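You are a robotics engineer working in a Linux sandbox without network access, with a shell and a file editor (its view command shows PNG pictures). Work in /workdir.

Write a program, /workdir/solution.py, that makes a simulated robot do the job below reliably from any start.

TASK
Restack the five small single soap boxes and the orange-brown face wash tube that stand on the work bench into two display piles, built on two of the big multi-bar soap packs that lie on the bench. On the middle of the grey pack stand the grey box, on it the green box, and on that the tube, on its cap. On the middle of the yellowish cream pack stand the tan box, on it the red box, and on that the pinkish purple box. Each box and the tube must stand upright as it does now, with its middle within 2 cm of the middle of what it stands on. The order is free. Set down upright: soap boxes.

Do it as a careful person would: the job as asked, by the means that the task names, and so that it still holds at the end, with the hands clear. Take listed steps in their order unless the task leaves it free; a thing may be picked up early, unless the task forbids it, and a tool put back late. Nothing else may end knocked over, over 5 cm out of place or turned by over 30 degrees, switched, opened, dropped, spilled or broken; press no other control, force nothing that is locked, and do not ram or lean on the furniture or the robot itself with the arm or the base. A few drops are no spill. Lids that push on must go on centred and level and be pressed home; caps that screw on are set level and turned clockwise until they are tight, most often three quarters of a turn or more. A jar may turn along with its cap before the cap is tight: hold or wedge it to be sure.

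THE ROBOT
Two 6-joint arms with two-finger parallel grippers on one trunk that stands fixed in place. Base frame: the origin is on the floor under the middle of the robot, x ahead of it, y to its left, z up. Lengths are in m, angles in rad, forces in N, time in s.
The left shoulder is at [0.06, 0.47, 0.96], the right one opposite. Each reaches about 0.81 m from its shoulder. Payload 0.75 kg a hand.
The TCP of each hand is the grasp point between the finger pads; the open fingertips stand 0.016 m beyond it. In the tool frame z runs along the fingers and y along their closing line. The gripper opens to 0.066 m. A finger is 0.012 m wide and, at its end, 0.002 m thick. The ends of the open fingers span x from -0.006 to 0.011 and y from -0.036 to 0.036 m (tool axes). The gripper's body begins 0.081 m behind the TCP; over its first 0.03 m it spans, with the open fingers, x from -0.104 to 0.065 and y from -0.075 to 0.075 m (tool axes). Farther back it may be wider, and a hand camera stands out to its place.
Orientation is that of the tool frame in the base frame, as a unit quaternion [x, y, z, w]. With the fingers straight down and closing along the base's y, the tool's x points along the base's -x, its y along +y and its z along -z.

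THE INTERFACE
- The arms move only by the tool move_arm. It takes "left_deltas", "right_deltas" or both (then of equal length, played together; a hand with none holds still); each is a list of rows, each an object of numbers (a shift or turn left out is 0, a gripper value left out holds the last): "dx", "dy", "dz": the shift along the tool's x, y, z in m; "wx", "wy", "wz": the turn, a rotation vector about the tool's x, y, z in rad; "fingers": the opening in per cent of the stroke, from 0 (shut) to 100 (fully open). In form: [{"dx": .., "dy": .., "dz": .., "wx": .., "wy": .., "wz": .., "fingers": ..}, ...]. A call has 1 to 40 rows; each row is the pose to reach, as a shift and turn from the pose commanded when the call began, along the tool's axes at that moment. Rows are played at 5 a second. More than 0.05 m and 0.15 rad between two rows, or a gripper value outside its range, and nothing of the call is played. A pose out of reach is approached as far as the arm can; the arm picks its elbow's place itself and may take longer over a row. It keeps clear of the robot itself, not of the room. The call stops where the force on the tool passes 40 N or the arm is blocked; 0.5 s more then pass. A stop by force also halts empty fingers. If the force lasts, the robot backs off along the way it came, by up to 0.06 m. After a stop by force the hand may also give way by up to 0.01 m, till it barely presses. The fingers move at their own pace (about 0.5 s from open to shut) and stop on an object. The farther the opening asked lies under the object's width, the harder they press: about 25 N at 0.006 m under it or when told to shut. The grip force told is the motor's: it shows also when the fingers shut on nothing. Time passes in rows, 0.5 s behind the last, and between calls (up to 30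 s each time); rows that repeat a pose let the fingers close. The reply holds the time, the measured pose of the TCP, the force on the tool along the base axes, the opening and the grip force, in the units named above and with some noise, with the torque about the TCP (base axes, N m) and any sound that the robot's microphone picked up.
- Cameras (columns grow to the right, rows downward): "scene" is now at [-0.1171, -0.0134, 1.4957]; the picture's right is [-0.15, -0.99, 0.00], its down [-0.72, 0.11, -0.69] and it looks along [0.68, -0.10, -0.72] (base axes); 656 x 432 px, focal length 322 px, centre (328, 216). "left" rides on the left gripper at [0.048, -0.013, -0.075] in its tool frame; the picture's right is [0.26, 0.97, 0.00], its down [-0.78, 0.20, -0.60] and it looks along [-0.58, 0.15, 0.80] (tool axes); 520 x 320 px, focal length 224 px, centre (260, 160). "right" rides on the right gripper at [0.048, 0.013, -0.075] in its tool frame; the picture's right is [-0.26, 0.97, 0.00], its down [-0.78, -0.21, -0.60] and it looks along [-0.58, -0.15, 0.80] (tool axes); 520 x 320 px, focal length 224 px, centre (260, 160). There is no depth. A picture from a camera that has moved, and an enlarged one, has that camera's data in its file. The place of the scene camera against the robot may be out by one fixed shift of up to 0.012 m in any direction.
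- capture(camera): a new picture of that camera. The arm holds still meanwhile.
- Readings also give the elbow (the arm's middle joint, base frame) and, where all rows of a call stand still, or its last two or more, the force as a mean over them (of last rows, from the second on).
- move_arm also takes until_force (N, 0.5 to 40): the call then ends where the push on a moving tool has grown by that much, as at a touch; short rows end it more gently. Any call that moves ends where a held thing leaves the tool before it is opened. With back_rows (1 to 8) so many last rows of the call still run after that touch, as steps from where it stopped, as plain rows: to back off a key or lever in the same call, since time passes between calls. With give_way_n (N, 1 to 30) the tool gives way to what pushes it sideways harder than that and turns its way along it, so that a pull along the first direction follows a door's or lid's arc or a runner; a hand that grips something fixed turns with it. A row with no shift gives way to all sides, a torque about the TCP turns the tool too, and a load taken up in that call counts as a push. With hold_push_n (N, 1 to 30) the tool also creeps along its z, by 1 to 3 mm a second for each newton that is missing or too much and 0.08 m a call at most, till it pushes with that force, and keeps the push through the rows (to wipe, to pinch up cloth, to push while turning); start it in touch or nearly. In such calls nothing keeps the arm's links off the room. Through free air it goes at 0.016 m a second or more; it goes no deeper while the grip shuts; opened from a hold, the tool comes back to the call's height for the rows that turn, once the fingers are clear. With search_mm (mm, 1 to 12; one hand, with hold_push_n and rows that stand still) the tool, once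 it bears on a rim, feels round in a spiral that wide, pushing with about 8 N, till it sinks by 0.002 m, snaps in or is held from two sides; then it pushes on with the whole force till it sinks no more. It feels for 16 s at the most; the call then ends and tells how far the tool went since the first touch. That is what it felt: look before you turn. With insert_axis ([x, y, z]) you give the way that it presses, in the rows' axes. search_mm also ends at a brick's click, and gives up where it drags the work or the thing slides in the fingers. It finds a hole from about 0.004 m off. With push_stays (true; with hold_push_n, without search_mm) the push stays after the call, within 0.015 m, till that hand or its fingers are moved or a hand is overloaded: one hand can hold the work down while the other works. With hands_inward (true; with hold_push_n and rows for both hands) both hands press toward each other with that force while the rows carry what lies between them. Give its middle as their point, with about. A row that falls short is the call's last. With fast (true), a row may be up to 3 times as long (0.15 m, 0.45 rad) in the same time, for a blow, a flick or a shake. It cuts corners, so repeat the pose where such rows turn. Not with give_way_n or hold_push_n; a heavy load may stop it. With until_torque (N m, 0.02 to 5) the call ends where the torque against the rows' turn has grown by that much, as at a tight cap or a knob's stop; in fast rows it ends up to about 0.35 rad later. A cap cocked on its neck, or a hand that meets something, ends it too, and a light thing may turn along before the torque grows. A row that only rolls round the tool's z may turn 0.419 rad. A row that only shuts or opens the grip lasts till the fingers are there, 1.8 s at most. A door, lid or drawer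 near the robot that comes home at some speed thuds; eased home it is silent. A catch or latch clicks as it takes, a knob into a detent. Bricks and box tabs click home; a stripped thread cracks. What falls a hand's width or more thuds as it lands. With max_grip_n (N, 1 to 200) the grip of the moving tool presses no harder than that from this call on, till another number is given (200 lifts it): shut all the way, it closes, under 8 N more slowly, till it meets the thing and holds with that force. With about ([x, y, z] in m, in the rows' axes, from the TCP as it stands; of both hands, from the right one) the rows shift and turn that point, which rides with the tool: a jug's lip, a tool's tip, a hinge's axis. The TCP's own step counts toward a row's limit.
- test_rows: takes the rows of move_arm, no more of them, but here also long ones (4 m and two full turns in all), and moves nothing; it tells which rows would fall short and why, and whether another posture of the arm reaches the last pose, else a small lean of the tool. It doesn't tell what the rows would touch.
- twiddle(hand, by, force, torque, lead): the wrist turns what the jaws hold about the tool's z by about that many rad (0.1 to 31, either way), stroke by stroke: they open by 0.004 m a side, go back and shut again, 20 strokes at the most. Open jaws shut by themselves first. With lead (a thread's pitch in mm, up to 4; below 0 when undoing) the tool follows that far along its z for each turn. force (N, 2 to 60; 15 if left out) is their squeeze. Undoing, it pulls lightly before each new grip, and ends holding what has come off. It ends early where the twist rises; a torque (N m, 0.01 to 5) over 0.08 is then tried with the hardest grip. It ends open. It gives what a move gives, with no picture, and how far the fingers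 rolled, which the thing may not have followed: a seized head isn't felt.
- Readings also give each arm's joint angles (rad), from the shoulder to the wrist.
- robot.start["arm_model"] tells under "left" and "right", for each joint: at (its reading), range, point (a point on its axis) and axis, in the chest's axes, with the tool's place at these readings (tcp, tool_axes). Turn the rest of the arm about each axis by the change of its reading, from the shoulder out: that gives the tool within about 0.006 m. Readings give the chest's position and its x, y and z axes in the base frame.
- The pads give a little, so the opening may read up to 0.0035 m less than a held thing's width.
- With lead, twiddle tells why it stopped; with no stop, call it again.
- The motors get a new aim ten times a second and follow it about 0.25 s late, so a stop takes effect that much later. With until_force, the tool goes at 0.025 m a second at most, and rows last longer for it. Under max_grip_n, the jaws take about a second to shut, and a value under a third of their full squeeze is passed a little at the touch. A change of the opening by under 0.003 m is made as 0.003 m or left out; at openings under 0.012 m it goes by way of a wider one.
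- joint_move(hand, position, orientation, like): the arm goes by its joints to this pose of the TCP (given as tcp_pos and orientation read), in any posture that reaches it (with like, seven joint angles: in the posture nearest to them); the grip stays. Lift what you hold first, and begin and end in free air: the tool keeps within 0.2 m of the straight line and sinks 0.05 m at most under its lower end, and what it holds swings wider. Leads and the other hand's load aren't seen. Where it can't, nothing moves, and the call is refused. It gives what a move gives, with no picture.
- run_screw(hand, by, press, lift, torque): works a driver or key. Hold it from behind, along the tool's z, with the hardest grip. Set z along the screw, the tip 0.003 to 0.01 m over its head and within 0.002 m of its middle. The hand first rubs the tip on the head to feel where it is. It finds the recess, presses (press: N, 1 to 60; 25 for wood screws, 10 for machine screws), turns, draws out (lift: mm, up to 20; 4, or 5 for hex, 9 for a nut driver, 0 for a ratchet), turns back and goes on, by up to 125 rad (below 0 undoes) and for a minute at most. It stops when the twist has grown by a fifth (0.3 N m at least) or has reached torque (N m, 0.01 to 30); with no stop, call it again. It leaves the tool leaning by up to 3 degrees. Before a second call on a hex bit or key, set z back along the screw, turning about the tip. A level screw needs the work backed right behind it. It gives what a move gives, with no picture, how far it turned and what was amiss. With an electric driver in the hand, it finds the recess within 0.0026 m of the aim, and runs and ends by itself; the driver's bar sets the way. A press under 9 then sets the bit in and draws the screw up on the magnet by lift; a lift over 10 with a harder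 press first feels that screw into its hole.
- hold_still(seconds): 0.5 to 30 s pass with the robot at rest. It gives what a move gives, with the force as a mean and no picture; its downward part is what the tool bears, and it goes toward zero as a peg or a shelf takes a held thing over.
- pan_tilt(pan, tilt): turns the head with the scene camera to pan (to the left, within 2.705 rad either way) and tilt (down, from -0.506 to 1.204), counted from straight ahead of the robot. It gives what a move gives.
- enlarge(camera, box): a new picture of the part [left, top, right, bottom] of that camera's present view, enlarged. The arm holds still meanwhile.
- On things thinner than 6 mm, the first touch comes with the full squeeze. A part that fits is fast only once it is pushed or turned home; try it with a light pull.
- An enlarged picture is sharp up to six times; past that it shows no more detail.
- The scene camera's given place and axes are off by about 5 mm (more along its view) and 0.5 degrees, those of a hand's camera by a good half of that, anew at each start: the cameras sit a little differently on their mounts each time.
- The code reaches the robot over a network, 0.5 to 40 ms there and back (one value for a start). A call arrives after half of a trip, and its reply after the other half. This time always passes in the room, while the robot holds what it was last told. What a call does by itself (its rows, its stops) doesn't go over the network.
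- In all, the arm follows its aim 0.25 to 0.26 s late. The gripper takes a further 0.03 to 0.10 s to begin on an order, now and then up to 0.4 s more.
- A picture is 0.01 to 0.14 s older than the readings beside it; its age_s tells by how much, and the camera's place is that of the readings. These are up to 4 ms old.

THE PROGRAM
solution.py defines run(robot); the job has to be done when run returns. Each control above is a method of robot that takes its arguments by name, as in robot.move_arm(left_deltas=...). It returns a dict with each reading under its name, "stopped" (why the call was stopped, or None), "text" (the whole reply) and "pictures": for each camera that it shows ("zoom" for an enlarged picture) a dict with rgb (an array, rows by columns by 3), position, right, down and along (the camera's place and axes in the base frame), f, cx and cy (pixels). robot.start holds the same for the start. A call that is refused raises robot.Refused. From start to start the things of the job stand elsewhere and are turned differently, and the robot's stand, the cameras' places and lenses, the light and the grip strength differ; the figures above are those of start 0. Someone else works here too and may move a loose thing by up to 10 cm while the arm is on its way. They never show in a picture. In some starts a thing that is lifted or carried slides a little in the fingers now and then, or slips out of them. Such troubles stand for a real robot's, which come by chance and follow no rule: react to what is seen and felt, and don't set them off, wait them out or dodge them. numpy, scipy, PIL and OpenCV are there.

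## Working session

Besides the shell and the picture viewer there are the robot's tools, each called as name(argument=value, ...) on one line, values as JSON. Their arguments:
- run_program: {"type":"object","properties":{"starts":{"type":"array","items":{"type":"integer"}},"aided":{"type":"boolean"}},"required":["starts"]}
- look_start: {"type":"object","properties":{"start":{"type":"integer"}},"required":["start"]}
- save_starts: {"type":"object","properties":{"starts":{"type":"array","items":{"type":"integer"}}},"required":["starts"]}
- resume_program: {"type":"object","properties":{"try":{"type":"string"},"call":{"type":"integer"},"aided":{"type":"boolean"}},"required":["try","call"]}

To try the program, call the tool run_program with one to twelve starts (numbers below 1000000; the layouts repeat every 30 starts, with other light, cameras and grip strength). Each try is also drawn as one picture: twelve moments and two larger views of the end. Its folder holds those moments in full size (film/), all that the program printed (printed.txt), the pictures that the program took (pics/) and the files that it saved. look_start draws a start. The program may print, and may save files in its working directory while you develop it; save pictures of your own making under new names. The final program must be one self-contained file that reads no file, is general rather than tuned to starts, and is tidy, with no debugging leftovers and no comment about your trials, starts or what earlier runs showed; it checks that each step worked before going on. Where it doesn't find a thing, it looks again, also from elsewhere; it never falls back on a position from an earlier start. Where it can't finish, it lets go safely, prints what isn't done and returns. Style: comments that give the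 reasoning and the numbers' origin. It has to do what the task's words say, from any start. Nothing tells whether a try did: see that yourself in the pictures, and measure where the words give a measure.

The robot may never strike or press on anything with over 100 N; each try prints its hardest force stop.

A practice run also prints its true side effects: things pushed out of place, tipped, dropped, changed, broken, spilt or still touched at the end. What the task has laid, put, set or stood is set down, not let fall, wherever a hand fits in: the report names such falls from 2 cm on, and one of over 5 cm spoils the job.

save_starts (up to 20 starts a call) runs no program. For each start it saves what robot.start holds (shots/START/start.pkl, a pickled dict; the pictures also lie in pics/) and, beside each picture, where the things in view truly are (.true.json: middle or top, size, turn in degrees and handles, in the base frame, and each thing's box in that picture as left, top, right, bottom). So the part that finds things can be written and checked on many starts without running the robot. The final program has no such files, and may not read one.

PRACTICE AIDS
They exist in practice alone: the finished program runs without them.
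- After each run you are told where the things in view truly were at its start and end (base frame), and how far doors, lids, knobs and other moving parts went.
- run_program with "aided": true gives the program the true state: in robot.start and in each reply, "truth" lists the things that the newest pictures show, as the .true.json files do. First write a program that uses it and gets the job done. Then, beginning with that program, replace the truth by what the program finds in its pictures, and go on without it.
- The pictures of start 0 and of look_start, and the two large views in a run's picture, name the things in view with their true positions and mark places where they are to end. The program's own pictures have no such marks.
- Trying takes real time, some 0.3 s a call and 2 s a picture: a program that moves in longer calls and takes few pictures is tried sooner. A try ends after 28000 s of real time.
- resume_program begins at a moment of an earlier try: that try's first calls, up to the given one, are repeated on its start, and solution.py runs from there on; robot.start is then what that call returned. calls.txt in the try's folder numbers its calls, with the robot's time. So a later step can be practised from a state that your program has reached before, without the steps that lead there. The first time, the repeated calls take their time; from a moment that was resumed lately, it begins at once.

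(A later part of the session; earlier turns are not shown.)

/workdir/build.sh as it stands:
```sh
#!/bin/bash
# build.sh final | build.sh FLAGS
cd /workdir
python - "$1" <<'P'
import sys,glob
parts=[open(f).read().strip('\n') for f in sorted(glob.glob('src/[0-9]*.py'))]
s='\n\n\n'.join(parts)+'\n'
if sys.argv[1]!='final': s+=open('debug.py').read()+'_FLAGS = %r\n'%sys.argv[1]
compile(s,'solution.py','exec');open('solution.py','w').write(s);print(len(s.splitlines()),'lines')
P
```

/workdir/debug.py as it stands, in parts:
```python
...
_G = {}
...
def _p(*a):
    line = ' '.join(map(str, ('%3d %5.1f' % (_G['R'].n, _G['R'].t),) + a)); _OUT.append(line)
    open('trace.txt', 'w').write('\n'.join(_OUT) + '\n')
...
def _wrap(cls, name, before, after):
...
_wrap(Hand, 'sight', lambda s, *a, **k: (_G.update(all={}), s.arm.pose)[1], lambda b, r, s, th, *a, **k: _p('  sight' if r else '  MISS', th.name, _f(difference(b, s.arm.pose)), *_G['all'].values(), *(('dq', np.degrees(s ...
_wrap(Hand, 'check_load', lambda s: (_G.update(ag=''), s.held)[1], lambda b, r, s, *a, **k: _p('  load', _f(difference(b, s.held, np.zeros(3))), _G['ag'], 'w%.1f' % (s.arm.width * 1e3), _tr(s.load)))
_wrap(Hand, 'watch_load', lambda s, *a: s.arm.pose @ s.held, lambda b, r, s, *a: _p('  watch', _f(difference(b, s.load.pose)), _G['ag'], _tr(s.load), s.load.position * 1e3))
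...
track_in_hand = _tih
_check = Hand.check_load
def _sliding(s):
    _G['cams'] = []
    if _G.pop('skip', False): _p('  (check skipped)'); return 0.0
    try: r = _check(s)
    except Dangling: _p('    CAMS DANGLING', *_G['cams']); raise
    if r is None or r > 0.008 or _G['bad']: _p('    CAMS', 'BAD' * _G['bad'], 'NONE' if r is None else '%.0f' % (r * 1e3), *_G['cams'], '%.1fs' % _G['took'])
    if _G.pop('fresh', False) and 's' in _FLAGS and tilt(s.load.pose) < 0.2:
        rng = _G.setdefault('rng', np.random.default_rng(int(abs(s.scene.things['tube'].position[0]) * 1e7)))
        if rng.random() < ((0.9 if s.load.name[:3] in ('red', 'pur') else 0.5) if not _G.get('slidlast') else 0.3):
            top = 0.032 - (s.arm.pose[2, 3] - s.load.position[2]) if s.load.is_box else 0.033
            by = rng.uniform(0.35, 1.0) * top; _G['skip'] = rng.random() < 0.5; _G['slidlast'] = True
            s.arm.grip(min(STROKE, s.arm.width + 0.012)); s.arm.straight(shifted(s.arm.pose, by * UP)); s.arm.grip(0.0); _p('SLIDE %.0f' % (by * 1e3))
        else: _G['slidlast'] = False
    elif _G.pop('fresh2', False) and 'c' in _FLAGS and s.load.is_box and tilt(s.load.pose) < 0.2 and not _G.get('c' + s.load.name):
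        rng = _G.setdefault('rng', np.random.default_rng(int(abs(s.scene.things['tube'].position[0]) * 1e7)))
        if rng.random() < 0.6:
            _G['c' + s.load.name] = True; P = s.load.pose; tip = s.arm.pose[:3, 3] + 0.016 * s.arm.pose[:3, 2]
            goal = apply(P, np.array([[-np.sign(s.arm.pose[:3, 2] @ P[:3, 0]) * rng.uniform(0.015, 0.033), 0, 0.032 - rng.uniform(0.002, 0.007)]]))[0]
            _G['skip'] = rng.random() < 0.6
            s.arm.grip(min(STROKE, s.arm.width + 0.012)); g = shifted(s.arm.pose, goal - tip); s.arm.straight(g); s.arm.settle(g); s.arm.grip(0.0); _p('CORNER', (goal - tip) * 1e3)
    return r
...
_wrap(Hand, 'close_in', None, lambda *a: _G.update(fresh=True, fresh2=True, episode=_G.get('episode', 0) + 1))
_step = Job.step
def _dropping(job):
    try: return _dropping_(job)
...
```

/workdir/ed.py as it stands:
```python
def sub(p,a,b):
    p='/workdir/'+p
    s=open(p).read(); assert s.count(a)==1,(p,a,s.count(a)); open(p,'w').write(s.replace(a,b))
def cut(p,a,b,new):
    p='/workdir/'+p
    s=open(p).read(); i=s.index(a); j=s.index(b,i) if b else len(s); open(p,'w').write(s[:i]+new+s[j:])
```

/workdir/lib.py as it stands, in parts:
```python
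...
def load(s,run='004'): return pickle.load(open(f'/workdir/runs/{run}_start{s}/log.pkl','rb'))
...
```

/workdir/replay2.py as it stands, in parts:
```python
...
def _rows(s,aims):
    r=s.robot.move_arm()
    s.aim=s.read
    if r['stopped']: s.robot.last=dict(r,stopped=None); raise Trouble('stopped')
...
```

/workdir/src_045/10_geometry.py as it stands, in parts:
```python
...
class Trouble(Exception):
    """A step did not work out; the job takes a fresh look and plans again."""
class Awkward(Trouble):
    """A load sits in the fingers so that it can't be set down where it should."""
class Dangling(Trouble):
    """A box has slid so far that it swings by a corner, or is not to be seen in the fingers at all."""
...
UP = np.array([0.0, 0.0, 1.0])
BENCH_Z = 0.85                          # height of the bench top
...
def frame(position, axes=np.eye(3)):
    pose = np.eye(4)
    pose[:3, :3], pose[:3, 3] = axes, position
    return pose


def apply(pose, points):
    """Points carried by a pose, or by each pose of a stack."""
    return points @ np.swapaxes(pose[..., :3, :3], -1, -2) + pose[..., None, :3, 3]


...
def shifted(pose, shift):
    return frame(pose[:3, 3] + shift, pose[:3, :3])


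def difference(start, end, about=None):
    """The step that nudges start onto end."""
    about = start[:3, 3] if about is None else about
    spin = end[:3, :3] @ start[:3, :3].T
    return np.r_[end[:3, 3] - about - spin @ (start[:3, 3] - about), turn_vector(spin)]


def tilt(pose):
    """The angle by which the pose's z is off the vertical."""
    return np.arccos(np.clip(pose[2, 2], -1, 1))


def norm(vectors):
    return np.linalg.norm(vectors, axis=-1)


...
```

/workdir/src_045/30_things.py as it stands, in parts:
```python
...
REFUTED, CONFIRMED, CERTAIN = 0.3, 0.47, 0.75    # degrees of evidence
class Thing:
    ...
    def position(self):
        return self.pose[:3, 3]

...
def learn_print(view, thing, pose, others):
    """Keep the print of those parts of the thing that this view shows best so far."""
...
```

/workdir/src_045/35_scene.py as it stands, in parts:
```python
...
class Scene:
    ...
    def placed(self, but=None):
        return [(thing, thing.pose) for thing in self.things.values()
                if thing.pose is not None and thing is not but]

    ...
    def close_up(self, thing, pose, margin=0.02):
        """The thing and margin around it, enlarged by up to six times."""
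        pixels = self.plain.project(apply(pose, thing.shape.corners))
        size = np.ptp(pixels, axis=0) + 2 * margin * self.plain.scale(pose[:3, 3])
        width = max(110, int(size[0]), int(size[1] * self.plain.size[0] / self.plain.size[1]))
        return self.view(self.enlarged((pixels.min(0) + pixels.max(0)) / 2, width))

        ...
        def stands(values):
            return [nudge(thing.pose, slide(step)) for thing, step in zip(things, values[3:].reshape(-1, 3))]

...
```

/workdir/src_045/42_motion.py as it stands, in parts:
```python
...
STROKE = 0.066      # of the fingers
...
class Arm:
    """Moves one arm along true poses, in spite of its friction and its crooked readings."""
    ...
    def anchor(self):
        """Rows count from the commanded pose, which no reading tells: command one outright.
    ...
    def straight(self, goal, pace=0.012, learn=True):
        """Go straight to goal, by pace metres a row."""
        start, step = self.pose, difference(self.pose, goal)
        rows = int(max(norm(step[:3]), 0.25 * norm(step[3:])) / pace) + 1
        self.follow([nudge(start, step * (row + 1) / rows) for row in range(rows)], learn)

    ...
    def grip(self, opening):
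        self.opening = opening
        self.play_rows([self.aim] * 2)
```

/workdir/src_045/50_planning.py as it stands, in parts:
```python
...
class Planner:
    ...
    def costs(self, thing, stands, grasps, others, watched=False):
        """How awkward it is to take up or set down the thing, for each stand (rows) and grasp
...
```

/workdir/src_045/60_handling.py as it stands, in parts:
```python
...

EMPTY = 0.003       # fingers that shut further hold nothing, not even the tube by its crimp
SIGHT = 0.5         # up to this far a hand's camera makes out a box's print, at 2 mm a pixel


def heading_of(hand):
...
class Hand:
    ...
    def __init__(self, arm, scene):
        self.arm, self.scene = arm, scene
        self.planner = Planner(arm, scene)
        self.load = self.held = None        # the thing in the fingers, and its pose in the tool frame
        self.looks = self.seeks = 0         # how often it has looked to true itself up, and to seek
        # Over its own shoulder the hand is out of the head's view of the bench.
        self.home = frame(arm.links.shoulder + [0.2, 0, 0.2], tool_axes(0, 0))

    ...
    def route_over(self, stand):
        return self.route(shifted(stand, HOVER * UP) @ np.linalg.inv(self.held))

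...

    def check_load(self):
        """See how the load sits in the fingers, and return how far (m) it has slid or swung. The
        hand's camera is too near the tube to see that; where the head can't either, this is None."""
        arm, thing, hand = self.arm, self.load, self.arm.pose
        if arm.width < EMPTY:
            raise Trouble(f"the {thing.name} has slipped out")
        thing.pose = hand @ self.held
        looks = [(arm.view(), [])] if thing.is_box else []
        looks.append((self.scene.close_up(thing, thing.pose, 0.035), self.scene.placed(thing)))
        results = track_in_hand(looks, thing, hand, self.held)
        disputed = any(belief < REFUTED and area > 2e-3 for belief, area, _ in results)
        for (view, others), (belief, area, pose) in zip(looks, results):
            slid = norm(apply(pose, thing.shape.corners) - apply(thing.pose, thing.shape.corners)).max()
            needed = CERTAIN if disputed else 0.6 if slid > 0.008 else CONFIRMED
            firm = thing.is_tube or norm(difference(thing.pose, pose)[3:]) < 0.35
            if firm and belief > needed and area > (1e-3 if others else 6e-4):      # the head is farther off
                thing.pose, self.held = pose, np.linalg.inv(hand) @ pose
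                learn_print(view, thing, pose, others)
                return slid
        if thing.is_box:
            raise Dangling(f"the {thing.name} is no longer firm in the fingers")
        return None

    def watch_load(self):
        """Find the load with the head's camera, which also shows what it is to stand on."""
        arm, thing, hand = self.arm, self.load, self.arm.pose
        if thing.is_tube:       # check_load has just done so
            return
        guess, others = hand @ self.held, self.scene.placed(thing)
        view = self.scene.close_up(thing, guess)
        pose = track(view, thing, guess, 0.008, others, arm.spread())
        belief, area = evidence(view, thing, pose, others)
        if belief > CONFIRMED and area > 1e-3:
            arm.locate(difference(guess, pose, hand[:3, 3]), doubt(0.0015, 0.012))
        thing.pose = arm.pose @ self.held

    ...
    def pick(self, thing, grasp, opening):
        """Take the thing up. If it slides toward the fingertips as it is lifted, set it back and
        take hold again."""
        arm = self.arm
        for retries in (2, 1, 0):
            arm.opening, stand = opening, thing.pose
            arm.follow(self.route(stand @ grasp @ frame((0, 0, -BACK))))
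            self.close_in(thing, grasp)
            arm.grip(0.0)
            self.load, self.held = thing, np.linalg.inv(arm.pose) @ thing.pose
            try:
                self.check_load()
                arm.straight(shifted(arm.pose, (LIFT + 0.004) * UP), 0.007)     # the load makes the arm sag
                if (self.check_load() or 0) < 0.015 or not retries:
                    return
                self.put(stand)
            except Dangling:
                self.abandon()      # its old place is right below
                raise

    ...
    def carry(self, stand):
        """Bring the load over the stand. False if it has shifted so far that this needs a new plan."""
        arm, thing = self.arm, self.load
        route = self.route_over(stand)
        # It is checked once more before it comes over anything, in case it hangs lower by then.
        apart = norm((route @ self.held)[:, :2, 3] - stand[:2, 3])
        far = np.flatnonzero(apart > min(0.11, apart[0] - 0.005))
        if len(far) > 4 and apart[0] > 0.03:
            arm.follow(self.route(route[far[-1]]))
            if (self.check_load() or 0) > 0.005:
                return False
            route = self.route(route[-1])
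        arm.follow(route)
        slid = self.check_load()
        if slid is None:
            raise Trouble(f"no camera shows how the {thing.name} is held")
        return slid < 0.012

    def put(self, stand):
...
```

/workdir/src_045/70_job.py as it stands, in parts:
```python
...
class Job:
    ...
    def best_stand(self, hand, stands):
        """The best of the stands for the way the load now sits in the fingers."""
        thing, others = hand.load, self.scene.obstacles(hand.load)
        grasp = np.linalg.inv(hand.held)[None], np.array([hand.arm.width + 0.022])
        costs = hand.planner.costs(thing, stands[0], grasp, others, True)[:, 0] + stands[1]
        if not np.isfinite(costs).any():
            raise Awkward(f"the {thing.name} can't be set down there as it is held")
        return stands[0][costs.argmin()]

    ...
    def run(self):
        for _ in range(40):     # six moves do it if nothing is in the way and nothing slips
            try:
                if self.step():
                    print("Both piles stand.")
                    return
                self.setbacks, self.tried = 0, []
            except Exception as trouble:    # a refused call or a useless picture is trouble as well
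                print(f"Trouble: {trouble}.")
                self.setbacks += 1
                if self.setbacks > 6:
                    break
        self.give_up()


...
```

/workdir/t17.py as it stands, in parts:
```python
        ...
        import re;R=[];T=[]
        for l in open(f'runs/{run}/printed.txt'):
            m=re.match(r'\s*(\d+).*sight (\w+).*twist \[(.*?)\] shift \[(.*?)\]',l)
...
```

View /workdir/pics/a.png

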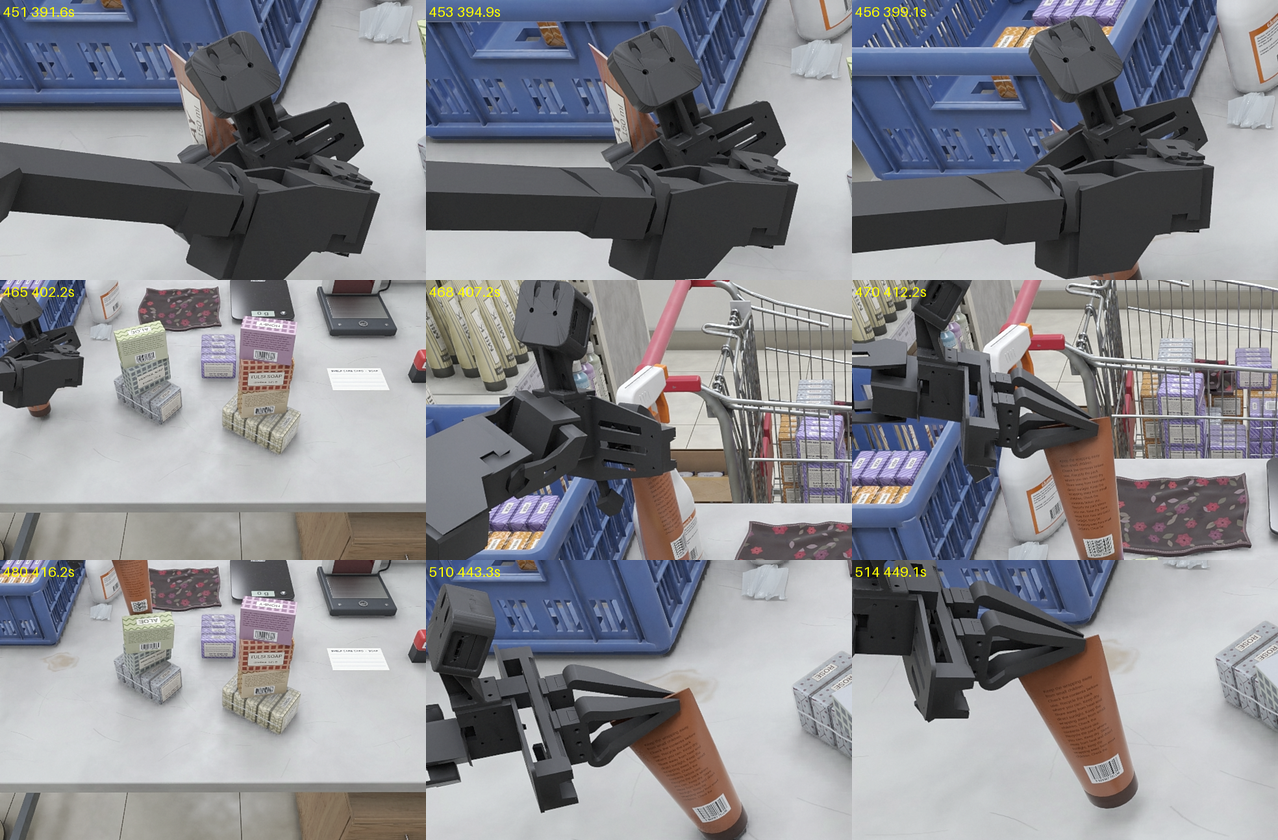

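```bash
cd /workdir && python - <<'E'
from ed import *
H='src/60_handling.py'
sub(H,'''EMPTY = 0.003       # fingers that shut further hold nothing, not even the tube by its crimp
''','''EMPTY = 0.003       # fingers that shut further hold nothing, not even the tube by its crimp
CRIMP = 0.012       # at this opening they have only the last 2 cm of the tube
TAPER = 0.12, -0.3  # measured change of the opening for each metre that it slides, held across its x or y
''')
sub(H,'''        self.load = self.held = None        # the thing in the fingers, and its pose in the tool frame
''','''        self.load = self.held = None        # the thing in the fingers, and its pose in the tool frame
        self.gauge = None                   # the opening that goes with that pose
''')
cut(H,'    def check_load(self):','    def watch_load','''    def check_load(self, must_show=False):
        """See how the load sits in the fingers, and return how far (m) it has slid or swung.
        The hand's camera is too near the tube for that, and the hand may hide it from the head.
        But the tube tapers, so the opening tells its slide even then."""
        arm, thing, hand = self.arm, self.load, self.arm.pose
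        if arm.width < EMPTY:
            raise Trouble(f"the {thing.name} has slipped out")
        before = apply(hand @ self.held, thing.shape.corners)

        def slid(pose):
            return norm(apply(pose, thing.shape.corners) - before).max()

        if thing.is_tube:
            slip = (arm.width - self.gauge) / TAPER[np.abs(self.held[1, :2]).argmax()]
            self.held, self.gauge = self.held @ frame(-max(slip, 0) * UP), arm.width
        thing.pose = hand @ self.held
        looks = [(arm.view(), [])] if thing.is_box else []
        looks.append((self.scene.close_up(thing, thing.pose, 0.035), self.scene.placed(thing)))
        results = track_in_hand(looks, thing, hand, self.held)
        disputed = any(belief < REFUTED and area > 2e-3 for belief, area, _ in results)
        for (view, others), (belief, area, pose) in zip(looks, results):
            needed = CERTAIN if disputed else 0.6 if slid(pose) > 0.008 else CONFIRMED
            firm = thing.is_tube or norm(difference(thing.pose, pose)[3:]) < 0.35
            if firm and belief > needed and area > (1e-3 if others else 6e-4):      # the head is farther off
                thing.pose, self.held = pose, np.linalg.inv(hand) @ pose
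                learn_print(view, thing, pose, others)
                return slid(pose)
        if thing.is_box:
            raise Dangling(f"the {thing.name} is no longer firm in the fingers")
        if must_show:
            raise Trouble(f"no camera shows how the {thing.name} is held")
        return slid(thing.pose)

''')
sub(H,'''            self.load, self.held = thing, np.linalg.inv(arm.pose) @ thing.pose
''','''            self.load, self.held, self.gauge = thing, np.linalg.inv(arm.pose) @ thing.pose, arm.width
''')
sub(H,"if (self.check_load() or 0) < 0.015 or not retries:","if self.check_load() < 0.015 or not retries:")
sub(H,"if (self.check_load() or 0) > 0.005:","if self.check_load() > 0.005:")
sub(H,'''        slid = self.check_load()
        if slid is None:
            raise Trouble(f"no camera shows how the {thing.name} is held")
        return slid < 0.012
''','''        return self.check_load(must_show=True) < 0.012
''')
sub(H,'''        arm, thing = self.arm, self.load
        route = self.route_over(stand)
''','''        arm, route = self.arm, self.route_over(stand)
''')
J='src/70_job.py'
sub(J,'''        if not np.isfinite(costs).any():
            raise Awkward(''','''        if hand.arm.width < CRIMP:      # the tube may drop at any time, which it should not do on a pile
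            costs[stands[0][:, 2, 3] > BENCH_Z + 0.1] = np.inf
        if not np.isfinite(costs).any():
            raise Awkward(''')
sub(J,"if self.setbacks > 6:","if self.setbacks > 9:")
sub('debug.py',"_wrap(Hand, 'check_load', lambda s: (_G.update(ag=''), s.held)[1]","_wrap(Hand, 'check_load', lambda s, **k: (_G.update(ag=''), s.held)[1]")
sub('debug.py',"def _sliding(s):","def _sliding(s, **kw):")
sub('debug.py',"try: r = _check(s)","try: r = _check(s, **kw)")
sub('debug.py',"    if _G.pop('fresh', False) and 's' in _FLAGS and tilt(s.load.pose) < 0.2:","""    if 'k' in _FLAGS and _G.get('fresh') and s.load.is_tube and _G.get('crimps', 0) < 2 and tilt(s.load.pose) < 0.2:
        rng = _G.setdefault('rng', np.random.default_rng(int(abs(s.scene.things['tube'].position[0]) * 1e7)))
        _G['crimps'] = _G.get('crimps', 0) + 1; _G['skip'] = rng.random() < 0.75
        by = rng.uniform(0.065, 0.086) - (s.arm.pose[2, 3] - s.load.position[2])
        s.arm.grip(STROKE); s.arm.straight(shifted(s.arm.pose, by * UP)); s.arm.grip(0.0); _p('CRIMP %.0f w%.1f' % (by * 1e3, s.arm.width * 1e3), _G['skip'])
    if _G.pop('fresh', False) and 's' in _FLAGS and tilt(s.load.pose) < 0.2:""")
E
awk 'length>110{print FILENAME": "FNR}' src/*.py; sed -n '/def carry/,/def put/p' src/60_handling.py
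```

```text
    def carry(self, stand):
        """Bring the load over the stand. False if it has shifted so far that this needs a new plan."""
        arm, route = self.arm, self.route_over(stand)
        # It is checked once more before it comes over anything, in case it hangs lower by then.
        apart = norm((route @ self.held)[:, :2, 3] - stand[:2, 3])
        far = np.flatnonzero(apart > min(0.11, apart[0] - 0.005))
        if len(far) > 4 and apart[0] > 0.03:
            arm.follow(self.route(route[far[-1]]))
            if self.check_load() > 0.005:
                return False
            route = self.route(route[-1])
        arm.follow(route)
        return self.check_load(must_show=True) < 0.012

    def put(self, stand):
```

```bash
cd /workdir && ./build.sh xk
```

```text
2419 lines
```

run_program(starts=[186,191,2,17], aided=true)

```text
start 186: the program ran to its end; ended at 576 s after 580 calls; force stops 0; side effects: none; picture: runs/047_start186/film.png
truly, at the start (base frame, m): menthol soap box middle [0.346, 0.163, 0.882], turned 90.0 degrees; dusty rose soap pack middle [0.54, 0.15, 0.879], turned 142.0 degrees; shea soap box middle [0.354, -0.096, 0.882], turned 90.0 degrees; dusty lemon soap pack middle [0.465, -0.083, 0.878], turned -35.0 degrees; aloe soap box middle [0.43, 0.189, 0.882], turned 90.0 degrees; tulsi soap box middle [0.365, -0.331, 0.882], turned 90.0 degrees; honey soap box middle [0.457, -0.426, 0.882], turned 90.0 degrees; clay face wash tube middle [0.513, 0.37, 0.935], turned -134.0 degrees; shelf care card middle [0.62, -0.32, 0.85], turned -90.0 degrees; sticky herbal soap pack middle [0.68, -0.13, 0.878], turned 90.0 degrees
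truly, at the end (base frame, m): menthol soap box middle [0.543, 0.147, 0.941], turned 143.0 degrees; dusty rose soap pack middle [0.54, 0.15, 0.879], turned 142.0 degrees; shea soap box middle [0.467, -0.083, 0.938], turned 101.0 degrees; dusty lemon soap pack middle [0.465, -0.083, 0.878], turned -35.0 degrees; aloe soap box middle [0.545, 0.147, 1.005], turned 143.0 degrees; tulsi soap box middle [0.469, -0.083, 1.002], turned -87.0 degrees; honey soap box middle [0.472, -0.082, 1.066], turned -94.0 degrees; clay face wash tube middle [0.546, 0.147, 1.122], turned 25.0 degrees
truly, parts that move: stamp's sprung foot slides from 0 (shut) to 12 (open) mm: -0 at the start, -0 to -0 on the way, -0 at the end; scan key slides from 0 (shut) to 2 (open) mm: -0 at the start, -0 to -0 on the way, -0 at the end; print key slides from 0 (shut) to 2 (open) mm: -0 at the start, -0 to -0 on the way, -0 at the end; spray bottle trigger turns from 0 (shut) to 20 (open) degrees: -0 at the start, -0 to -0 on the way, -0 at the end; kitchen scale tare button slides from 0 (shut) to 2 (open) mm: -0 at the start, -0 to -0 on the way, -0 at the end; top pedestal drawer slides from 0 (shut) to 455 (open) mm: 0 at the start, 0 to 0 on the way, 0 at the end
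Trouble: the left arm fell short (stopped in row 6 (left hand): the held thing left the tool; the commanded pose is now the measured one).
Trouble: the tube can't be set down there as it is held.
Both piles stand.

start 191: the program ran to its end; ended at 493 s after 569 calls; force stops 0; side effects: none; picture: runs/047_start191/film.png
truly, at the start (base frame, m): menthol soap box middle [0.384, 0.005, 0.882], turned 90.0 degrees; dusty rose soap pack middle [0.523, 0.144, 0.879], turned -79.0 degrees; shea soap box middle [0.527, -0.156, 0.882], turned 90.0 degrees; dusty lemon soap pack middle [0.565, -0.017, 0.878], turned 35.0 degrees; aloe soap box middle [0.397, 0.213, 0.882], turned 90.0 degrees; tulsi soap box middle [0.445, -0.301, 0.882], turned 90.0 degrees; honey soap box middle [0.538, -0.404, 0.882], turned 90.0 degrees; clay face wash tube middle [0.545, 0.275, 0.935], turned 6.0 degrees
truly, at the end (base frame, m): menthol soap box middle [0.525, 0.142, 0.941], turned 110.0 degrees; dusty rose soap pack middle [0.523, 0.144, 0.879], turned -79.0 degrees; shea soap box middle [0.569, -0.016, 0.938], turned 48.0 degrees; dusty lemon soap pack middle [0.565, -0.017, 0.878], turned 35.0 degrees; aloe soap box middle [0.527, 0.143, 1.005], turned 110.0 degrees; tulsi soap box middle [0.57, -0.014, 1.002], turned -131.0 degrees; honey soap box middle [0.573, -0.013, 1.066], turned 57.0 degrees; clay face wash tube middle [0.526, 0.141, 1.122], turned -54.0 degrees
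truly, parts that move: stamp's sprung foot slides from 0 (shut) to 12 (open) mm: -0 at the start, -0 to -0 on the way, -0 at the end; scan key slides from 0 (shut) to 2 (open) mm: -0 at the start, -0 to -0 on the way, -0 at the end; kitchen scale tare button slides from 0 (shut) to 2 (open) mm: -0 at the start, -0 to -0 on the way, -0 at the end; top pedestal drawer slides from 0 (shut) to 455 (open) mm: 0 at the start, 0 to 0 on the way, 0 at the end; print key slides from 0 (shut) to 2 (open) mm: -0 at the start, -0 to -0 on the way, -0 at the end; label printer lid turns from 0 (shut) to 105 (open) degrees: -0 at the start, -0 to -0 on the way, -0 at the end; spray bottle trigger turns from 0 (shut) to 20 (open) degrees: -0 at the start, -0 to -0 on the way, -0 at the end
Trouble: the tube can't be set down there as it is held.
Both piles stand.

start 2: the program ran to its end; ended at 614 s after 585 calls; force stops 0; side effects: none; picture: runs/047_start2/film.png
truly, at the start (base frame, m): menthol soap box middle [0.384, 0.163, 0.882], turned 90.0 degrees; dusty rose soap pack middle [0.464, 0.139, 0.879], turned -178.0 degrees; shea soap box middle [0.366, -0.171, 0.882], turned 90.0 degrees; dusty lemon soap pack middle [0.566, -0.114, 0.878], turned 148.0 degrees; aloe soap box middle [0.472, 0.335, 0.882], turned 90.0 degrees; tulsi soap box middle [0.521, -0.26, 0.882], turned 90.0 degrees; honey soap box middle [0.559, -0.367, 0.882], turned 90.0 degrees; clay face wash tube middle [0.579, 0.169, 0.935], turned -14.0 degrees
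truly, at the end (base frame, m): menthol soap box middle [0.464, 0.139, 0.941], turned -58.0 degrees; dusty rose soap pack middle [0.464, 0.139, 0.879], turned -178.0 degrees; shea soap box middle [0.567, -0.113, 0.938], turned 51.0 degrees; dusty lemon soap pack middle [0.566, -0.114, 0.878], turned 148.0 degrees; aloe soap box middle [0.465, 0.139, 1.005], turned -57.0 degrees; tulsi soap box middle [0.569, -0.114, 1.002], turned -122.0 degrees; honey soap box middle [0.57, -0.113, 1.066], turned -121.0 degrees; clay face wash tube middle [0.468, 0.139, 1.122], turned 8.0 degrees
truly, parts that move: stamp's sprung foot slides from 0 (shut) to 12 (open) mm: -0 at the start, -0 to -0 on the way, -0 at the end; scan key slides from 0 (shut) to 2 (open) mm: -0 at the start, -0 to -0 on the way, -0 at the end; print key slides from 0 (shut) to 2 (open) mm: -0 at the start, -0 to -0 on the way, -0 at the end; kitchen scale tare button slides from 0 (shut) to 2 (open) mm: -0 at the start, -0 to -0 on the way, -0 at the end; top pedestal drawer slides from 0 (shut) to 455 (open) mm: 0 at the start, 0 to 0 on the way, 0 at the end; spray bottle trigger turns from 0 (shut) to 20 (open) degrees: -0 at the start, -0 to -0 on the way, -0 at the end
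Trouble: the left hand is held back.
Both piles stand.

start 17: the program ran to its end; ended at 638 s after 619 calls; force stops 0; side effects: none; picture: runs/047_start17/film.png
truly, at the start (base frame, m): menthol soap box middle [0.483, 0.01, 0.882], turned 90.0 degrees; dusty rose soap pack middle [0.634, 0.031, 0.879], turned 87.0 degrees; shea soap box middle [0.469, -0.336, 0.882], turned 90.0 degrees; dusty lemon soap pack middle [0.59, -0.144, 0.878], turned 59.0 degrees; aloe soap box middle [0.499, 0.245, 0.882], turned 90.0 degrees; tulsi soap box middle [0.573, -0.326, 0.882], turned 90.0 degrees; honey soap box middle [0.603, -0.529, 0.882], turned 90.0 degrees; clay face wash tube middle [0.607, 0.124, 0.935], turned 163.0 degrees
truly, at the end (base frame, m): menthol soap box middle [0.634, 0.03, 0.941], turned 124.0 degrees; dusty rose soap pack middle [0.634, 0.031, 0.879], turned 87.0 degrees; shea soap box middle [0.592, -0.143, 0.938], turned -114.0 degrees; dusty lemon soap pack middle [0.59, -0.144, 0.878], turned 59.0 degrees; aloe soap box middle [0.64, 0.029, 1.005], turned 125.0 degrees; tulsi soap box middle [0.594, -0.143, 1.002], turned 59.0 degrees; honey soap box middle [0.6, -0.144, 1.066], turned 44.0 degrees; clay face wash tube middle [0.642, 0.029, 1.122], turned -120.0 degrees
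truly, parts that move: stamp's sprung foot slides from 0 (shut) to 12 (open) mm: -0 at the start, -0 to -0 on the way, -0 at the end; scan key slides from 0 (shut) to 2 (open) mm: -0 at the start, -0 to -0 on the way, -0 at the end; kitchen scale tare button slides from 0 (shut) to 2 (open) mm: -0 at the start, -0 to -0 on the way, -0 at the end; print key slides from 0 (shut) to 2 (open) mm: -0 at the start, -0 to -0 on the way, -0 at the end; spray bottle trigger turns from 0 (shut) to 20 (open) degrees: -0 at the start, -0 to -0 on the way, -0 at the end; label printer lid turns from 0 (shut) to 105 (open) degrees: -0 at the start, -0 to -0 on the way, -0 at the end; top pedestal drawer slides from 0 (shut) to 455 (open) mm: 0 at the start, 0 to 0 on the way, 0 at the end
Trouble: the tube can't be set down there as it is held.
Both piles stand.
```

```bash
cd /workdir && for r in 186 191 2 17; do echo == $r; n=$(grep -n "PICK .* tube" runs/047_start$r/trace.txt | head -1 | cut -d: -f1); tail -n +$n runs/047_start$r/trace.txt | grep -v "  sight\|  watch\|END\|real\|a[0-5] r0.47\| plan " | cut -c1-130 | head -48; done
```

```text
== 186
445 411.3 PICK left tube lean 75 head 47 [0. 0. 5.] 0.066
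455 423.8   load [0.0 -0.0 0.0|0.0 0.0 0.0] b0.60 a1 w32.4 err [-3.   2.9  0. ] tilt 1/0.0
458 430.2 CRIMP 64 w12.2 False
460 431.9   load [65.1 -0.0 17.1|0.0 0.0 0.0] b0.44 a1 w12.2 err [-5.1  2.2 -1.5] tilt 1/1.1
460 431.9     CAMS  67 b0.44 a1 e[-4.  2.  3.] 1.7s
460 431.9 PUT [513.5 365.4 935. ]
462 434.8   load [0.0 -0.0 0.0|0.0 0.0 0.0] b0.26 a0 w12.2 err [-5.8  3.  -2.4] tilt 2/0.2
464 438.1   load [0.0 -0.0 0.0|0.0 0.0 0.0] b0.23 a0 w12.2 err [-5.   3.3 -2.2] tilt 2/0.2
468 444.7   letgo [1.2 1.5 -1.8|0.3 -0.7 -0.1]
480 456.1   load [-0.0 -0.0 -0.0|0.0 0.0 0.0] b0.69 a1 w33.5 err [-6.   0.9  0. ] tilt 0/0.0
483 463.4 CRIMP 76 w7.8 True
484 465.2   (check skipped)
484 465.2 SAYS Trouble: the tube can't be set down there as it is held.
485 465.2 !! truth: tube moved [0.518, 0.37, 0.935] -> [0.517, 0.37, 0.967] yaw -134.0->-134.0 tilt 0
485 465.2   load [82.7 0.3 22.2|0.0 0.0 0.0] b0.73 a3 w7.8 err [-6.   1.5 -9.2] tilt 0/0.3
485 465.2     CAMS  86 b0.73 a3 e[-4.  2.  8.] 2.3s
497 476.1 !! truth: tube moved [0.518, 0.37, 0.969] -> [0.516, 0.353, 1.139] yaw -134.0->152.0 tilt 1
497 476.1   load [-9.2 -0.8 2.5|0.1 0.3 -0.1] b1.06 a66 w7.6 err [-1.   1.3  0.3] tilt 1/1.0
497 476.1     CAMS  10 b1.06 a66 e[-1.  1.  0.] 0.2s
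499 480.4 !! truth: tube moved [0.516, 0.353, 1.139] -> [0.428, 0.368, 0.988] yaw 152.0->120.0 tilt 1
499 480.4   load [1.0 -0.1 -0.5|-0.1 0.5 0.1] b1.21 a58 w7.6 err [-1.9  0.3  0.1] tilt 1/0.8
499 480.4 PUT [430. 360. 935.]
501 482.6 !! truth: tube moved [0.428, 0.368, 0.988] -> [0.431, 0.366, 0.954] yaw 120.0->119.0 tilt 0
501 482.6   load [0.4 0.0 -0.0|-0.0 0.0 -0.0] b1.26 a57 w7.6 err [-2.2 -0.1 -0.3] tilt 0/0.2
503 484.1 !! truth: tube moved [0.431, 0.366, 0.954] -> [0.431, 0.365, 0.942] yaw 119.0->119.0 tilt 0
503 484.1   load [-0.1 0.0 -0.2|0.0 -0.1 -0.0] b1.23 a57 w7.6 err [-2.3 -0.  -0.3] tilt 0/0.0
506 487.5   letgo [2.7 -0.8 -0.1|-0.5 -0.6 0.3]
511 496.3 !! truth: tube moved [0.431, 0.365, 0.942] -> [0.432, 0.365, 0.935] yaw 119.0->120.0 tilt 0
531 502.8 PICK left tube lean 68 head 30 [  0.   0. -12.] 0.066
544 518.4   load [0.0 0.0 -0.0|0.0 0.0 0.0] b0.45 a1 w49.7 err [-2.2  2.8 -1. ] tilt 0/0.0
546 526.4   load [0.0 0.0 -0.0|0.0 0.0 0.0] b0.46 a0 w49.7 err [-2.7  1.9 -1.1] tilt 0/0.2
548 537.6   load [-1.5 -0.4 1.4|-0.2 0.2 0.0] b1.19 a17 w49.7 err [-0.4  1.3  0.1] tilt 1/1.2
550 542.6   load [1.4 0.1 -1.9|7.1 -0.7 3.0] b0.75 a74 w49.7 err [-2.   1.3  1.7] tilt 2/0.9
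550 542.6     CAMS  8 b0.75 a74 e[-2.  1.  2.] 4.6s
553 542.6 PUT [ 546.   142.7 1121.5]
556 551.0   load [-0.2 0.1 0.4|-4.9 1.0 -2.0] b0.84 a76 w49.7 err [-1.8  1.6  1.1] tilt 2/1.4
558 559.5   load [0.4 -0.1 -0.3|6.2 -1.0 2.5] b0.89 a75 w49.7 err [-1.7  1.4  1. ] tilt 0/1.2
565 566.0   letgo [1.0 -0.9 1.6|-1.0 -0.2 0.5]
580 574.4 SAYS Both piles stand.
== 191
435 372.1 PICK left tube lean 75 head 5 [  0.   0. -15.] 0.066
447 383.8   load [-0.0 0.0 -0.0|0.0 0.0 0.0] b0.62 a6 w35.5 err [-1.5 -0.2  0. ] tilt 0/0.0
450 390.2 CRIMP 92 w8.6 True
451 391.9   (check skipped)
451 391.9 SAYS Trouble: the tube can't be set down there as it is held.
452 391.9   load [86.7 0.3 23.0|0.0 0.0 0.0] b0.96 a10 w8.6 err [-1.6  0.4  4.8] tilt 1/0.4
452 391.9     CAMS  90 b0.96 a10 e[-5. -0.  4.] 0.3s
464 401.2   load [2.9 -0.5 -1.2|0.3 -0.8 -0.0] b1.15 a57 w8.6 err [-3.4  1.3  0.7] tilt 1/0.3
466 404.4   load [-0.5 -0.1 0.9|-0.0 -0.1 0.0] b1.17 a56 w8.6 err [-4.1  0.   0.5] tilt 0/0.7
466 404.4 PUT [520. 360. 935.]
468 406.7   load [0.0 -0.0 0.1|-0.0 0.1 0.0] b1.17 a55 w8.6 err [-3.7  0.4  0.7] tilt 0/0.3
470 408.0   load [0.1 0.1 -0.0|-0.0 -0.0 -0.1] b1.15 a56 w8.6 err [-3.  -0.4  1.1] tilt 1/0.3
474 412.6   letgo [2.0 -1.4 0.7|-0.5 -0.8 0.0]
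499 428.3 PICK left tube lean 53 head -60 [ 0.  0. 25.] 0.06
508 438.1   load [0.0 -1.1 0.3|-0.3 -0.3 0.1] b1.11 a70 w29.3 err [-1.7  1.  -0.2] tilt 1/0.4
511 442.4 CRIMP 42 w13.7 False
513 444.1   load [33.6 0.1 26.5|0.2 -0.3 -0.2] b1.15 a62 w13.7 err [-2.1  0.7 -0.3] tilt 0/0.2
513 444.1     CAMS  43 b1.15 a62 e[-2.  1. -0.] 0.2s
513 444.1 PUT [521.6 359.7 935. ]
516 446.4   load [-0.3 -0.0 -0.3|-0.0 0.0 0.0] b1.16 a61 w13.7 err [-2.1  0.6 -0.2] tilt 0/0.3
518 447.9   load [0.4 0.0 0.3|0.0 -0.0 -0.0] b1.11 a66 w13.7 err [-2.   1.  -0.4] tilt 1/0.6
521 451.4   letgo [2.3 -0.9 -0.5|-0.4 -0.2 0.3]
533 463.0   load [-0.3 1.7 1.3|-0.3 -0.2 0.3] b1.14 a74 w29.6 err [-1.9  0.9 -0.6] tilt 0/0.5
535 465.1 !! truth: tube moved [0.532, 0.352, 0.935] -> [0.532, 0.353, 0.966] yaw -60.0->-60.0 tilt 1
535 465.1   load [0.3 -0.0 0.4|-0.0 0.1 0.0] b1.15 a66 w29.6 err [-2.   1.6 -0.8] tilt 1/0.6
537 469.1 !! truth: tube moved [0.532, 0.353, 0.966] -> [0.531, 0.273, 1.176] yaw -60.0->-58.0 tilt 1
537 469.1   load [-0.5 -0.0 -1.2|-0.1 -0.3 0.1] b1.24 a83 w29.6 err [-2.6  2.5 -0.2] tilt 1/0.1
539 472.4 !! truth: tube moved [0.531, 0.273, 1.176] -> [0.525, 0.142, 1.176] yaw -58.0->-54.0 tilt 1
539 472.4   load [0.3 0.0 0.4|-0.0 -0.0 -0.0] b1.11 a71 w29.6 err [-0.8  1.9 -0.4] tilt 1/0.3
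542 472.4 PUT [ 520.7  149.6 1121.5]
545 476.2 !! truth: tube moved [0.525, 0.142, 1.176] -> [0.528, 0.142, 1.141] yaw -54.0->-54.0 tilt 1
545 476.2   load [-0.0 0.0 0.1|0.0 -0.1 -0.0] b1.13 a71 w29.6 err [-1.6  1.6 -0.1] tilt 1/0.2
547 477.9 !! truth: tube moved [0.528, 0.142, 1.141] -> [0.527, 0.141, 1.13] yaw -54.0->-54.0 tilt 1
547 477.9   load [0.0 -0.0 -0.2|0.0 0.1 0.0] b1.06 a72 w29.6 err [-1.2  2.   0.1] tilt 1/0.2
554 483.0   letgo [-0.0 -0.3 0.7|-0.2 -0.4 -0.0]
559 491.0 !! truth: tube moved [0.527, 0.141, 1.13] -> [0.526, 0.141, 1.122] yaw -54.0->-54.0 tilt 0
569 491.0 SAYS Both piles stand.
== 2
515 542.5 PICK left tube lean 60 head -89 [  0.   0. -12.] 0.066
528 554.5   load [-0.0 -0.0 -0.0|0.0 0.0 0.0] b0.98 a5 w49.6 err [2.2 0.1 0. ] tilt 0/0.0
531 559.8 CRIMP 97 w59.5 False
533 561.5   load [71.4 1.1 41.4|0.0 0.0 0.0] b0.77 a3 w59.5 err [ 1.3 -0.8 15. ] tilt 1/0.7
533 561.5     CAMS  83 b0.77 a3 e[-1.  1. 16.] 0.6s
533 561.5 PUT [571.7 166.2 935. ]
535 563.9   load [0.0 0.0 0.0|0.0 0.0 0.0] b0.98 a2 w59.5 err [ 0.2 -0.2 14.7] tilt 2/0.7
540 575.4 TROUBLE in put the left hand is held back b0.98 a2
540 575.4 TROUBLE in pick the left hand is held back b0.98 a2
540 575.4 SAYS Trouble: the left hand is held back.
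541 575.4   load [0.0 0.0 0.0|0.0 0.0 0.0] b0.93 a2 w59.2 err [ 1.3 -1.8 14.2] tilt 2/1.0
553 589.6   load [11.4 -2.8 5.9|2.8 -0.9 1.7] b1.04 a43 w58.9 err [-1.1 -0.8  1.8] tilt 2/2.9
553 589.6     CAMS  13 b1.04 a43 e[-1. -1.  2.] 0.4s
555 592.4   load [0.0 -0.0 -0.7|-0.7 -0.1 -0.4] b1.04 a31 w58.9 err [-1.8 -0.2  1.6] tilt 1/0.3
558 592.4 PUT [ 459.   136.3 1121.5]
560 595.9   load [1.5 0.0 -2.1|-2.7 -0.8 -1.6] b1.01 a29 w58.9 err [-2.2  0.5  2.1] tilt 1/1.4
563 598.6   load [-0.1 -0.1 1.1|0.4 -0.4 0.3] b1.00 a25 w58.9 err [-1.4  0.5  0.9] tilt 1/0.2
570 604.4   letgo [0.8 -2.4 1.4|-1.3 -0.2 0.5]
585 612.0 SAYS Both piles stand.
== 17
219 206.7 PICK left tube lean 53 head -17 [ 0.  0. 25.] 0.06
229 216.4   load [-0.5 0.4 1.2|-0.1 -0.3 -0.5] b0.97 a14 w29.3 err [ 1.3  0.4 -0.4] tilt 0/0.5
232 220.8 CRIMP 50 w12.7 True
233 222.5   (check skipped)
235 227.5   load [36.2 -0.0 26.7|-0.1 -0.4 0.2] b1.08 a62 w12.7 err [-0.3  0.6  1.1] tilt 1/1.0
235 227.5     CAMS  45 b1.08 a62 e[-0.  1.  1.] 0.2s
237 230.9   load [-0.5 -0.0 -0.5|0.0 -0.4 -0.0] b1.27 a61 w12.7 err [-2.   0.6  2. ] tilt 0/0.4
237 230.9 PUT [610. 480. 935.]
239 233.3   load [0.1 0.0 0.2|-0.0 0.1 -0.0] b1.24 a60 w12.7 err [-1.2  1.   2.2] tilt 0/0.3
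241 234.7   load [-0.0 0.1 -0.2|0.0 -0.0 -0.0] b1.22 a59 w12.7 err [-1.1  0.9  1.7] tilt 0/0.1
244 238.4   letgo [2.6 -1.1 1.6|-0.6 -0.3 0.4]
268 262.0 PICK left grey box lean 60 head -90 [ 0.  0. 12.] 0.066
279 273.0   load [-0.1 -0.1 0.4|0.1 0.7 -0.1] b1.04 a12 w36.5 err [-0.6 -0.  -0.4] tilt 0/0.7
282 275.4   load [0.7 -0.1 0.3|0.0 0.7 0.0] b1.05 a13 w36.5 err [-0.3  1.1 -1.6] tilt 1/1.8
285 278.6   load [-0.7 0.3 -0.2|0.0 -0.5 -0.0] b0.96 a13 w36.5 err [-0.1  0.6 -1.1] tilt 0/1.1
288 284.7   load [0.7 -0.1 -0.5|-0.0 0.2 0.0] b0.96 a20 w36.5 err [-1.5  1.5 -0.5] tilt 1/0.2
289 284.7 PUT [632.3  38.6 940.5]
296 293.7   load [0.4 -0.1 0.6|-0.0 0.5 0.0] b0.95 a20 w36.5 err [-0.4  0.5  0.1] tilt 1/0.4
301 300.0   load [0.1 -0.1 0.4|0.0 0.5 -0.0] b0.94 a20 w36.5 err [-0.5  0.6  0.2] tilt 1/0.6
307 307.9   letgo [0.2 -0.2 2.9|-0.0 -0.4 -0.1]
331 336.0 PICK left green box lean 60 head -90 [18.  0.  0.] 0.066
341 346.7   load [0.6 -1.3 0.7|0.2 2.1 0.1] b1.07 a24 w36.5 err [-0.8  0.2 -1.8] tilt 0/2.1
344 348.9   load [0.2 -0.1 0.1|-0.0 1.6 0.0] b1.13 a23 w36.5 err [-1.6  0.6 -2.3] tilt 0/3.8
347 353.1   load [0.1 -0.0 -0.1|0.0 -0.6 -0.0] b0.99 a23 w36.5 err [-0.9 -0.  -1.6] tilt 1/1.6
350 360.1   load [0.3 0.2 -0.3|-0.0 0.3 0.0] b1.06 a23 w36.5 err [-0.9  0.5 -0.6] tilt 3/0.6
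352 360.1 PUT [ 634.    38.1 1004.5]
357 364.1   load [-0.8 0.3 -0.1|-0.0 -1.2 -0.0] b1.02 a24 w36.5 err [-1.1  0.2  2.4] tilt 2/1.1
361 366.3   load [0.4 -0.1 0.5|0.0 0.6 0.0] b1.12 a23 w36.5 err [-1.8 -0.5  1.8] tilt 1/0.5
366 370.0   letgo [1.8 -1.2 4.0|-0.9 -0.4 0.5]
387 392.7 PICK right purple box lean 30 head -90 [ 0.  0. 12.] 0.055
399 413.1   load [0.0 1.6 -0.2|0.1 -0.2 -0.0] b1.13 a37 w36.5 err [ 1.6 -1.2 -0.2] tilt 0/0.3
402 415.2   load [-0.1 -0.1 -0.0|-0.0 -0.0 0.0] b1.11 a37 w36.5 err [ 1.1 -1.  -0.4] tilt 0/0.3
405 423.4   load [0.1 0.5 0.1|-0.1 -0.0 -0.1] b1.00 a37 w36.5 err [ 0.5 -2.6  0.4] tilt 1/0.7
408 430.9   load [0.3 -0.3 -0.1|0.0 0.1 0.1] b1.14 a37 w36.5 err [ 0.8 -3.5 -0.1] tilt 0/0.5
408 430.9 PUT [ 520.  -520.   881.7]
414 435.8   load [-0.3 0.0 0.5|-0.0 -0.1 0.0] b1.16 a37 w36.5 err [ 1.8 -2.7 -0.2] tilt 0/0.1
418 437.7   load [-0.1 -0.1 -0.8|0.0 -0.1 -0.0] b1.15 a37 w36.5 err [ 2.6 -2.9 -0.2] tilt 1/0.2
423 442.5   letgo [0.2 0.2 -0.3|0.2 -0.3 0.0]
444 460.0 PICK right purple box lean 53 head -90 [0. 0. 0.] 0.066
454 469.9   load [0.0 -0.2 -0.2|-0.0 -0.1 -0.0] b1.20 a21 w36.5 err [ 1.1 -1.2 -0.2] tilt 0/0.1
457 472.0   load [-0.3 0.2 0.2|-0.0 0.0 -0.0] b1.27 a21 w36.5 err [ 1.7 -1.4  0.4] tilt 0/0.4
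460 478.8   load [0.1 0.1 0.2|0.0 0.2 -0.0] b1.27 a21 w36.5 err [0.5 0.6 0.3] tilt 1/0.8
463 485.9   load [0.6 -0.0 0.1|-0.0 0.1 0.0] b1.22 a21 w36.5 err [-0.8  0.9 -0.6] tilt 0/0.3
466 485.9 PUT [ 593.9 -135.9 1065.5]
474 493.3   load [-0.5 -0.1 -0.2|0.0 -0.4 -0.0] b1.23 a21 w36.5 err [-1.3  1.3  1. ] tilt 0/0.8
478 495.5   load [-0.0 0.3 -0.3|-0.0 0.2 -0.0] b1.22 a21 w36.5 err [-2.7  1.   1.8] tilt 1/0.2
488 503.0   letgo [2.8 -0.2 2.4|0.4 -0.6 -0.2]
510 522.2 PICK left tube lean 83 head 44 [  0.  -6. -12.] 0.066
```

```bash
cd /workdir && python - <<'E'
from ed import *
H='src/60_handling.py'
sub(H,'''CRIMP = 0.012       # at this opening they have only the last 2 cm of the tube
TAPER = 0.12, -0.3  # measured change of the opening for each metre that it slides, held across its x or y
''','''TAPER = 0.1, -0.3   # measured change of the opening per length that the tube slides, held across x or y
''')
sub('src/70_job.py','''        if hand.arm.width < CRIMP:      # the tube may drop at any time, which it should not do on a pile
            costs[stands[0][:, 2, 3] > BENCH_Z + 0.1] = np.inf
''','''        if np.linalg.inv(hand.held)[2, 3] > 0.065:      # held by its last 2 cm, the tube could drop on a pile
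            costs[stands[0][:, 2, 3] > BENCH_Z + 0.1] = np.inf
''')
E
awk 'length>110{print FILENAME": "FNR}' src/*.py; ./build.sh x
grep -c "held thing left" runs/*/printed.txt | grep -v ":0" | sed 's/runs\///; s/\/printed.txt//' | tr '\n' ' '; echo; echo; for f in runs/*/trace.txt; do n=$(grep -c "^ *[0-9]* *[0-9.]* *CAMS.* [1-9][0-9] b" $f); [ $n -gt 0 ] && echo -n "$(basename $(dirname $f)):$n "; done
```

```text
2418 lines
011_start14:1 012_start2:1 015_start36:1 016_start36:1 021_start94:1 022_start97:1 023_start101:2 027_start142:1 029_start156:1 031_start173:1 033_start171:2 033_start175:1 034_start176:1 034_start177:1 038_start5:1 039_start9:1 040_start176:1 041_start13:1 041_start25:1 041_start6:1 042_start19:1 044_start65:1 046_start186:2 046_start191:2 047_start186:1 

034_start174:4 034_start176:3 034_start177:3 034_start178:5 034_start179:3 035_start14:2 036_start176:2 036_start3:1 037_start14:1 037_start3:1 038_start14:1 038_start176:4 038_start5:3 038_start9:1 039_start11:1 039_start14:2 039_start9:1 040_start176:1 040_start22:2 040_start3:4 041_start1:2 041_start13:5 041_start19:1 041_start25:4 041_start6:2 042_start1:5 042_start12:3 044_start65:1 047_start17:2 047_start186:3 047_start191:3 047_start2:4 
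```

```bash
cd /workdir && python - <<'E'
from ed import *
sub('debug.py',"_step = Job.step\n","""_rows = Arm.play_rows
def _fumble(arm, aims):
    left = _G.get('fuse')
    if left is None or arm.opening > 0 or arm.width < EMPTY: return _rows(arm, aims)
    if left >= len(aims): _G['fuse'] = left - len(aims); return _rows(arm, aims)
    _G['fuse'] = None; _G['fumbles'] = _G.get('fumbles', 0) + 1
    _rows(arm, aims[:left + 1]); arm.opening = min(STROKE, arm.width + 0.008); _rows(arm, [arm.aim]); arm.opening = 0.0; _rows(arm, [arm.aim] * 2); arm.anchor()
    _p('FUMBLE at', arm.pose[:3, 3] * 1e3, 'w%.1f' % (arm.width * 1e3)); raise Trouble('fumbled')
Arm.play_rows = _fumble
def _arm_fuse(b, r, s, th, *a):
    rng = _G.setdefault('rng', np.random.default_rng(int(abs(th.position[0]) * 1e7)))
    _G['fuse'] = int(rng.integers(6, 48)) if 'f' in _FLAGS and _G.get('fumbles', 0) < 2 and rng.random() < 0.35 else None
_wrap(Hand, 'close_in', None, _arm_fuse)
_wrap(Hand, 'put', lambda *a: _G.update(fuse=None), None)
_step = Job.step
""")
E
./build.sh xf
```

```text
2432 lines
```

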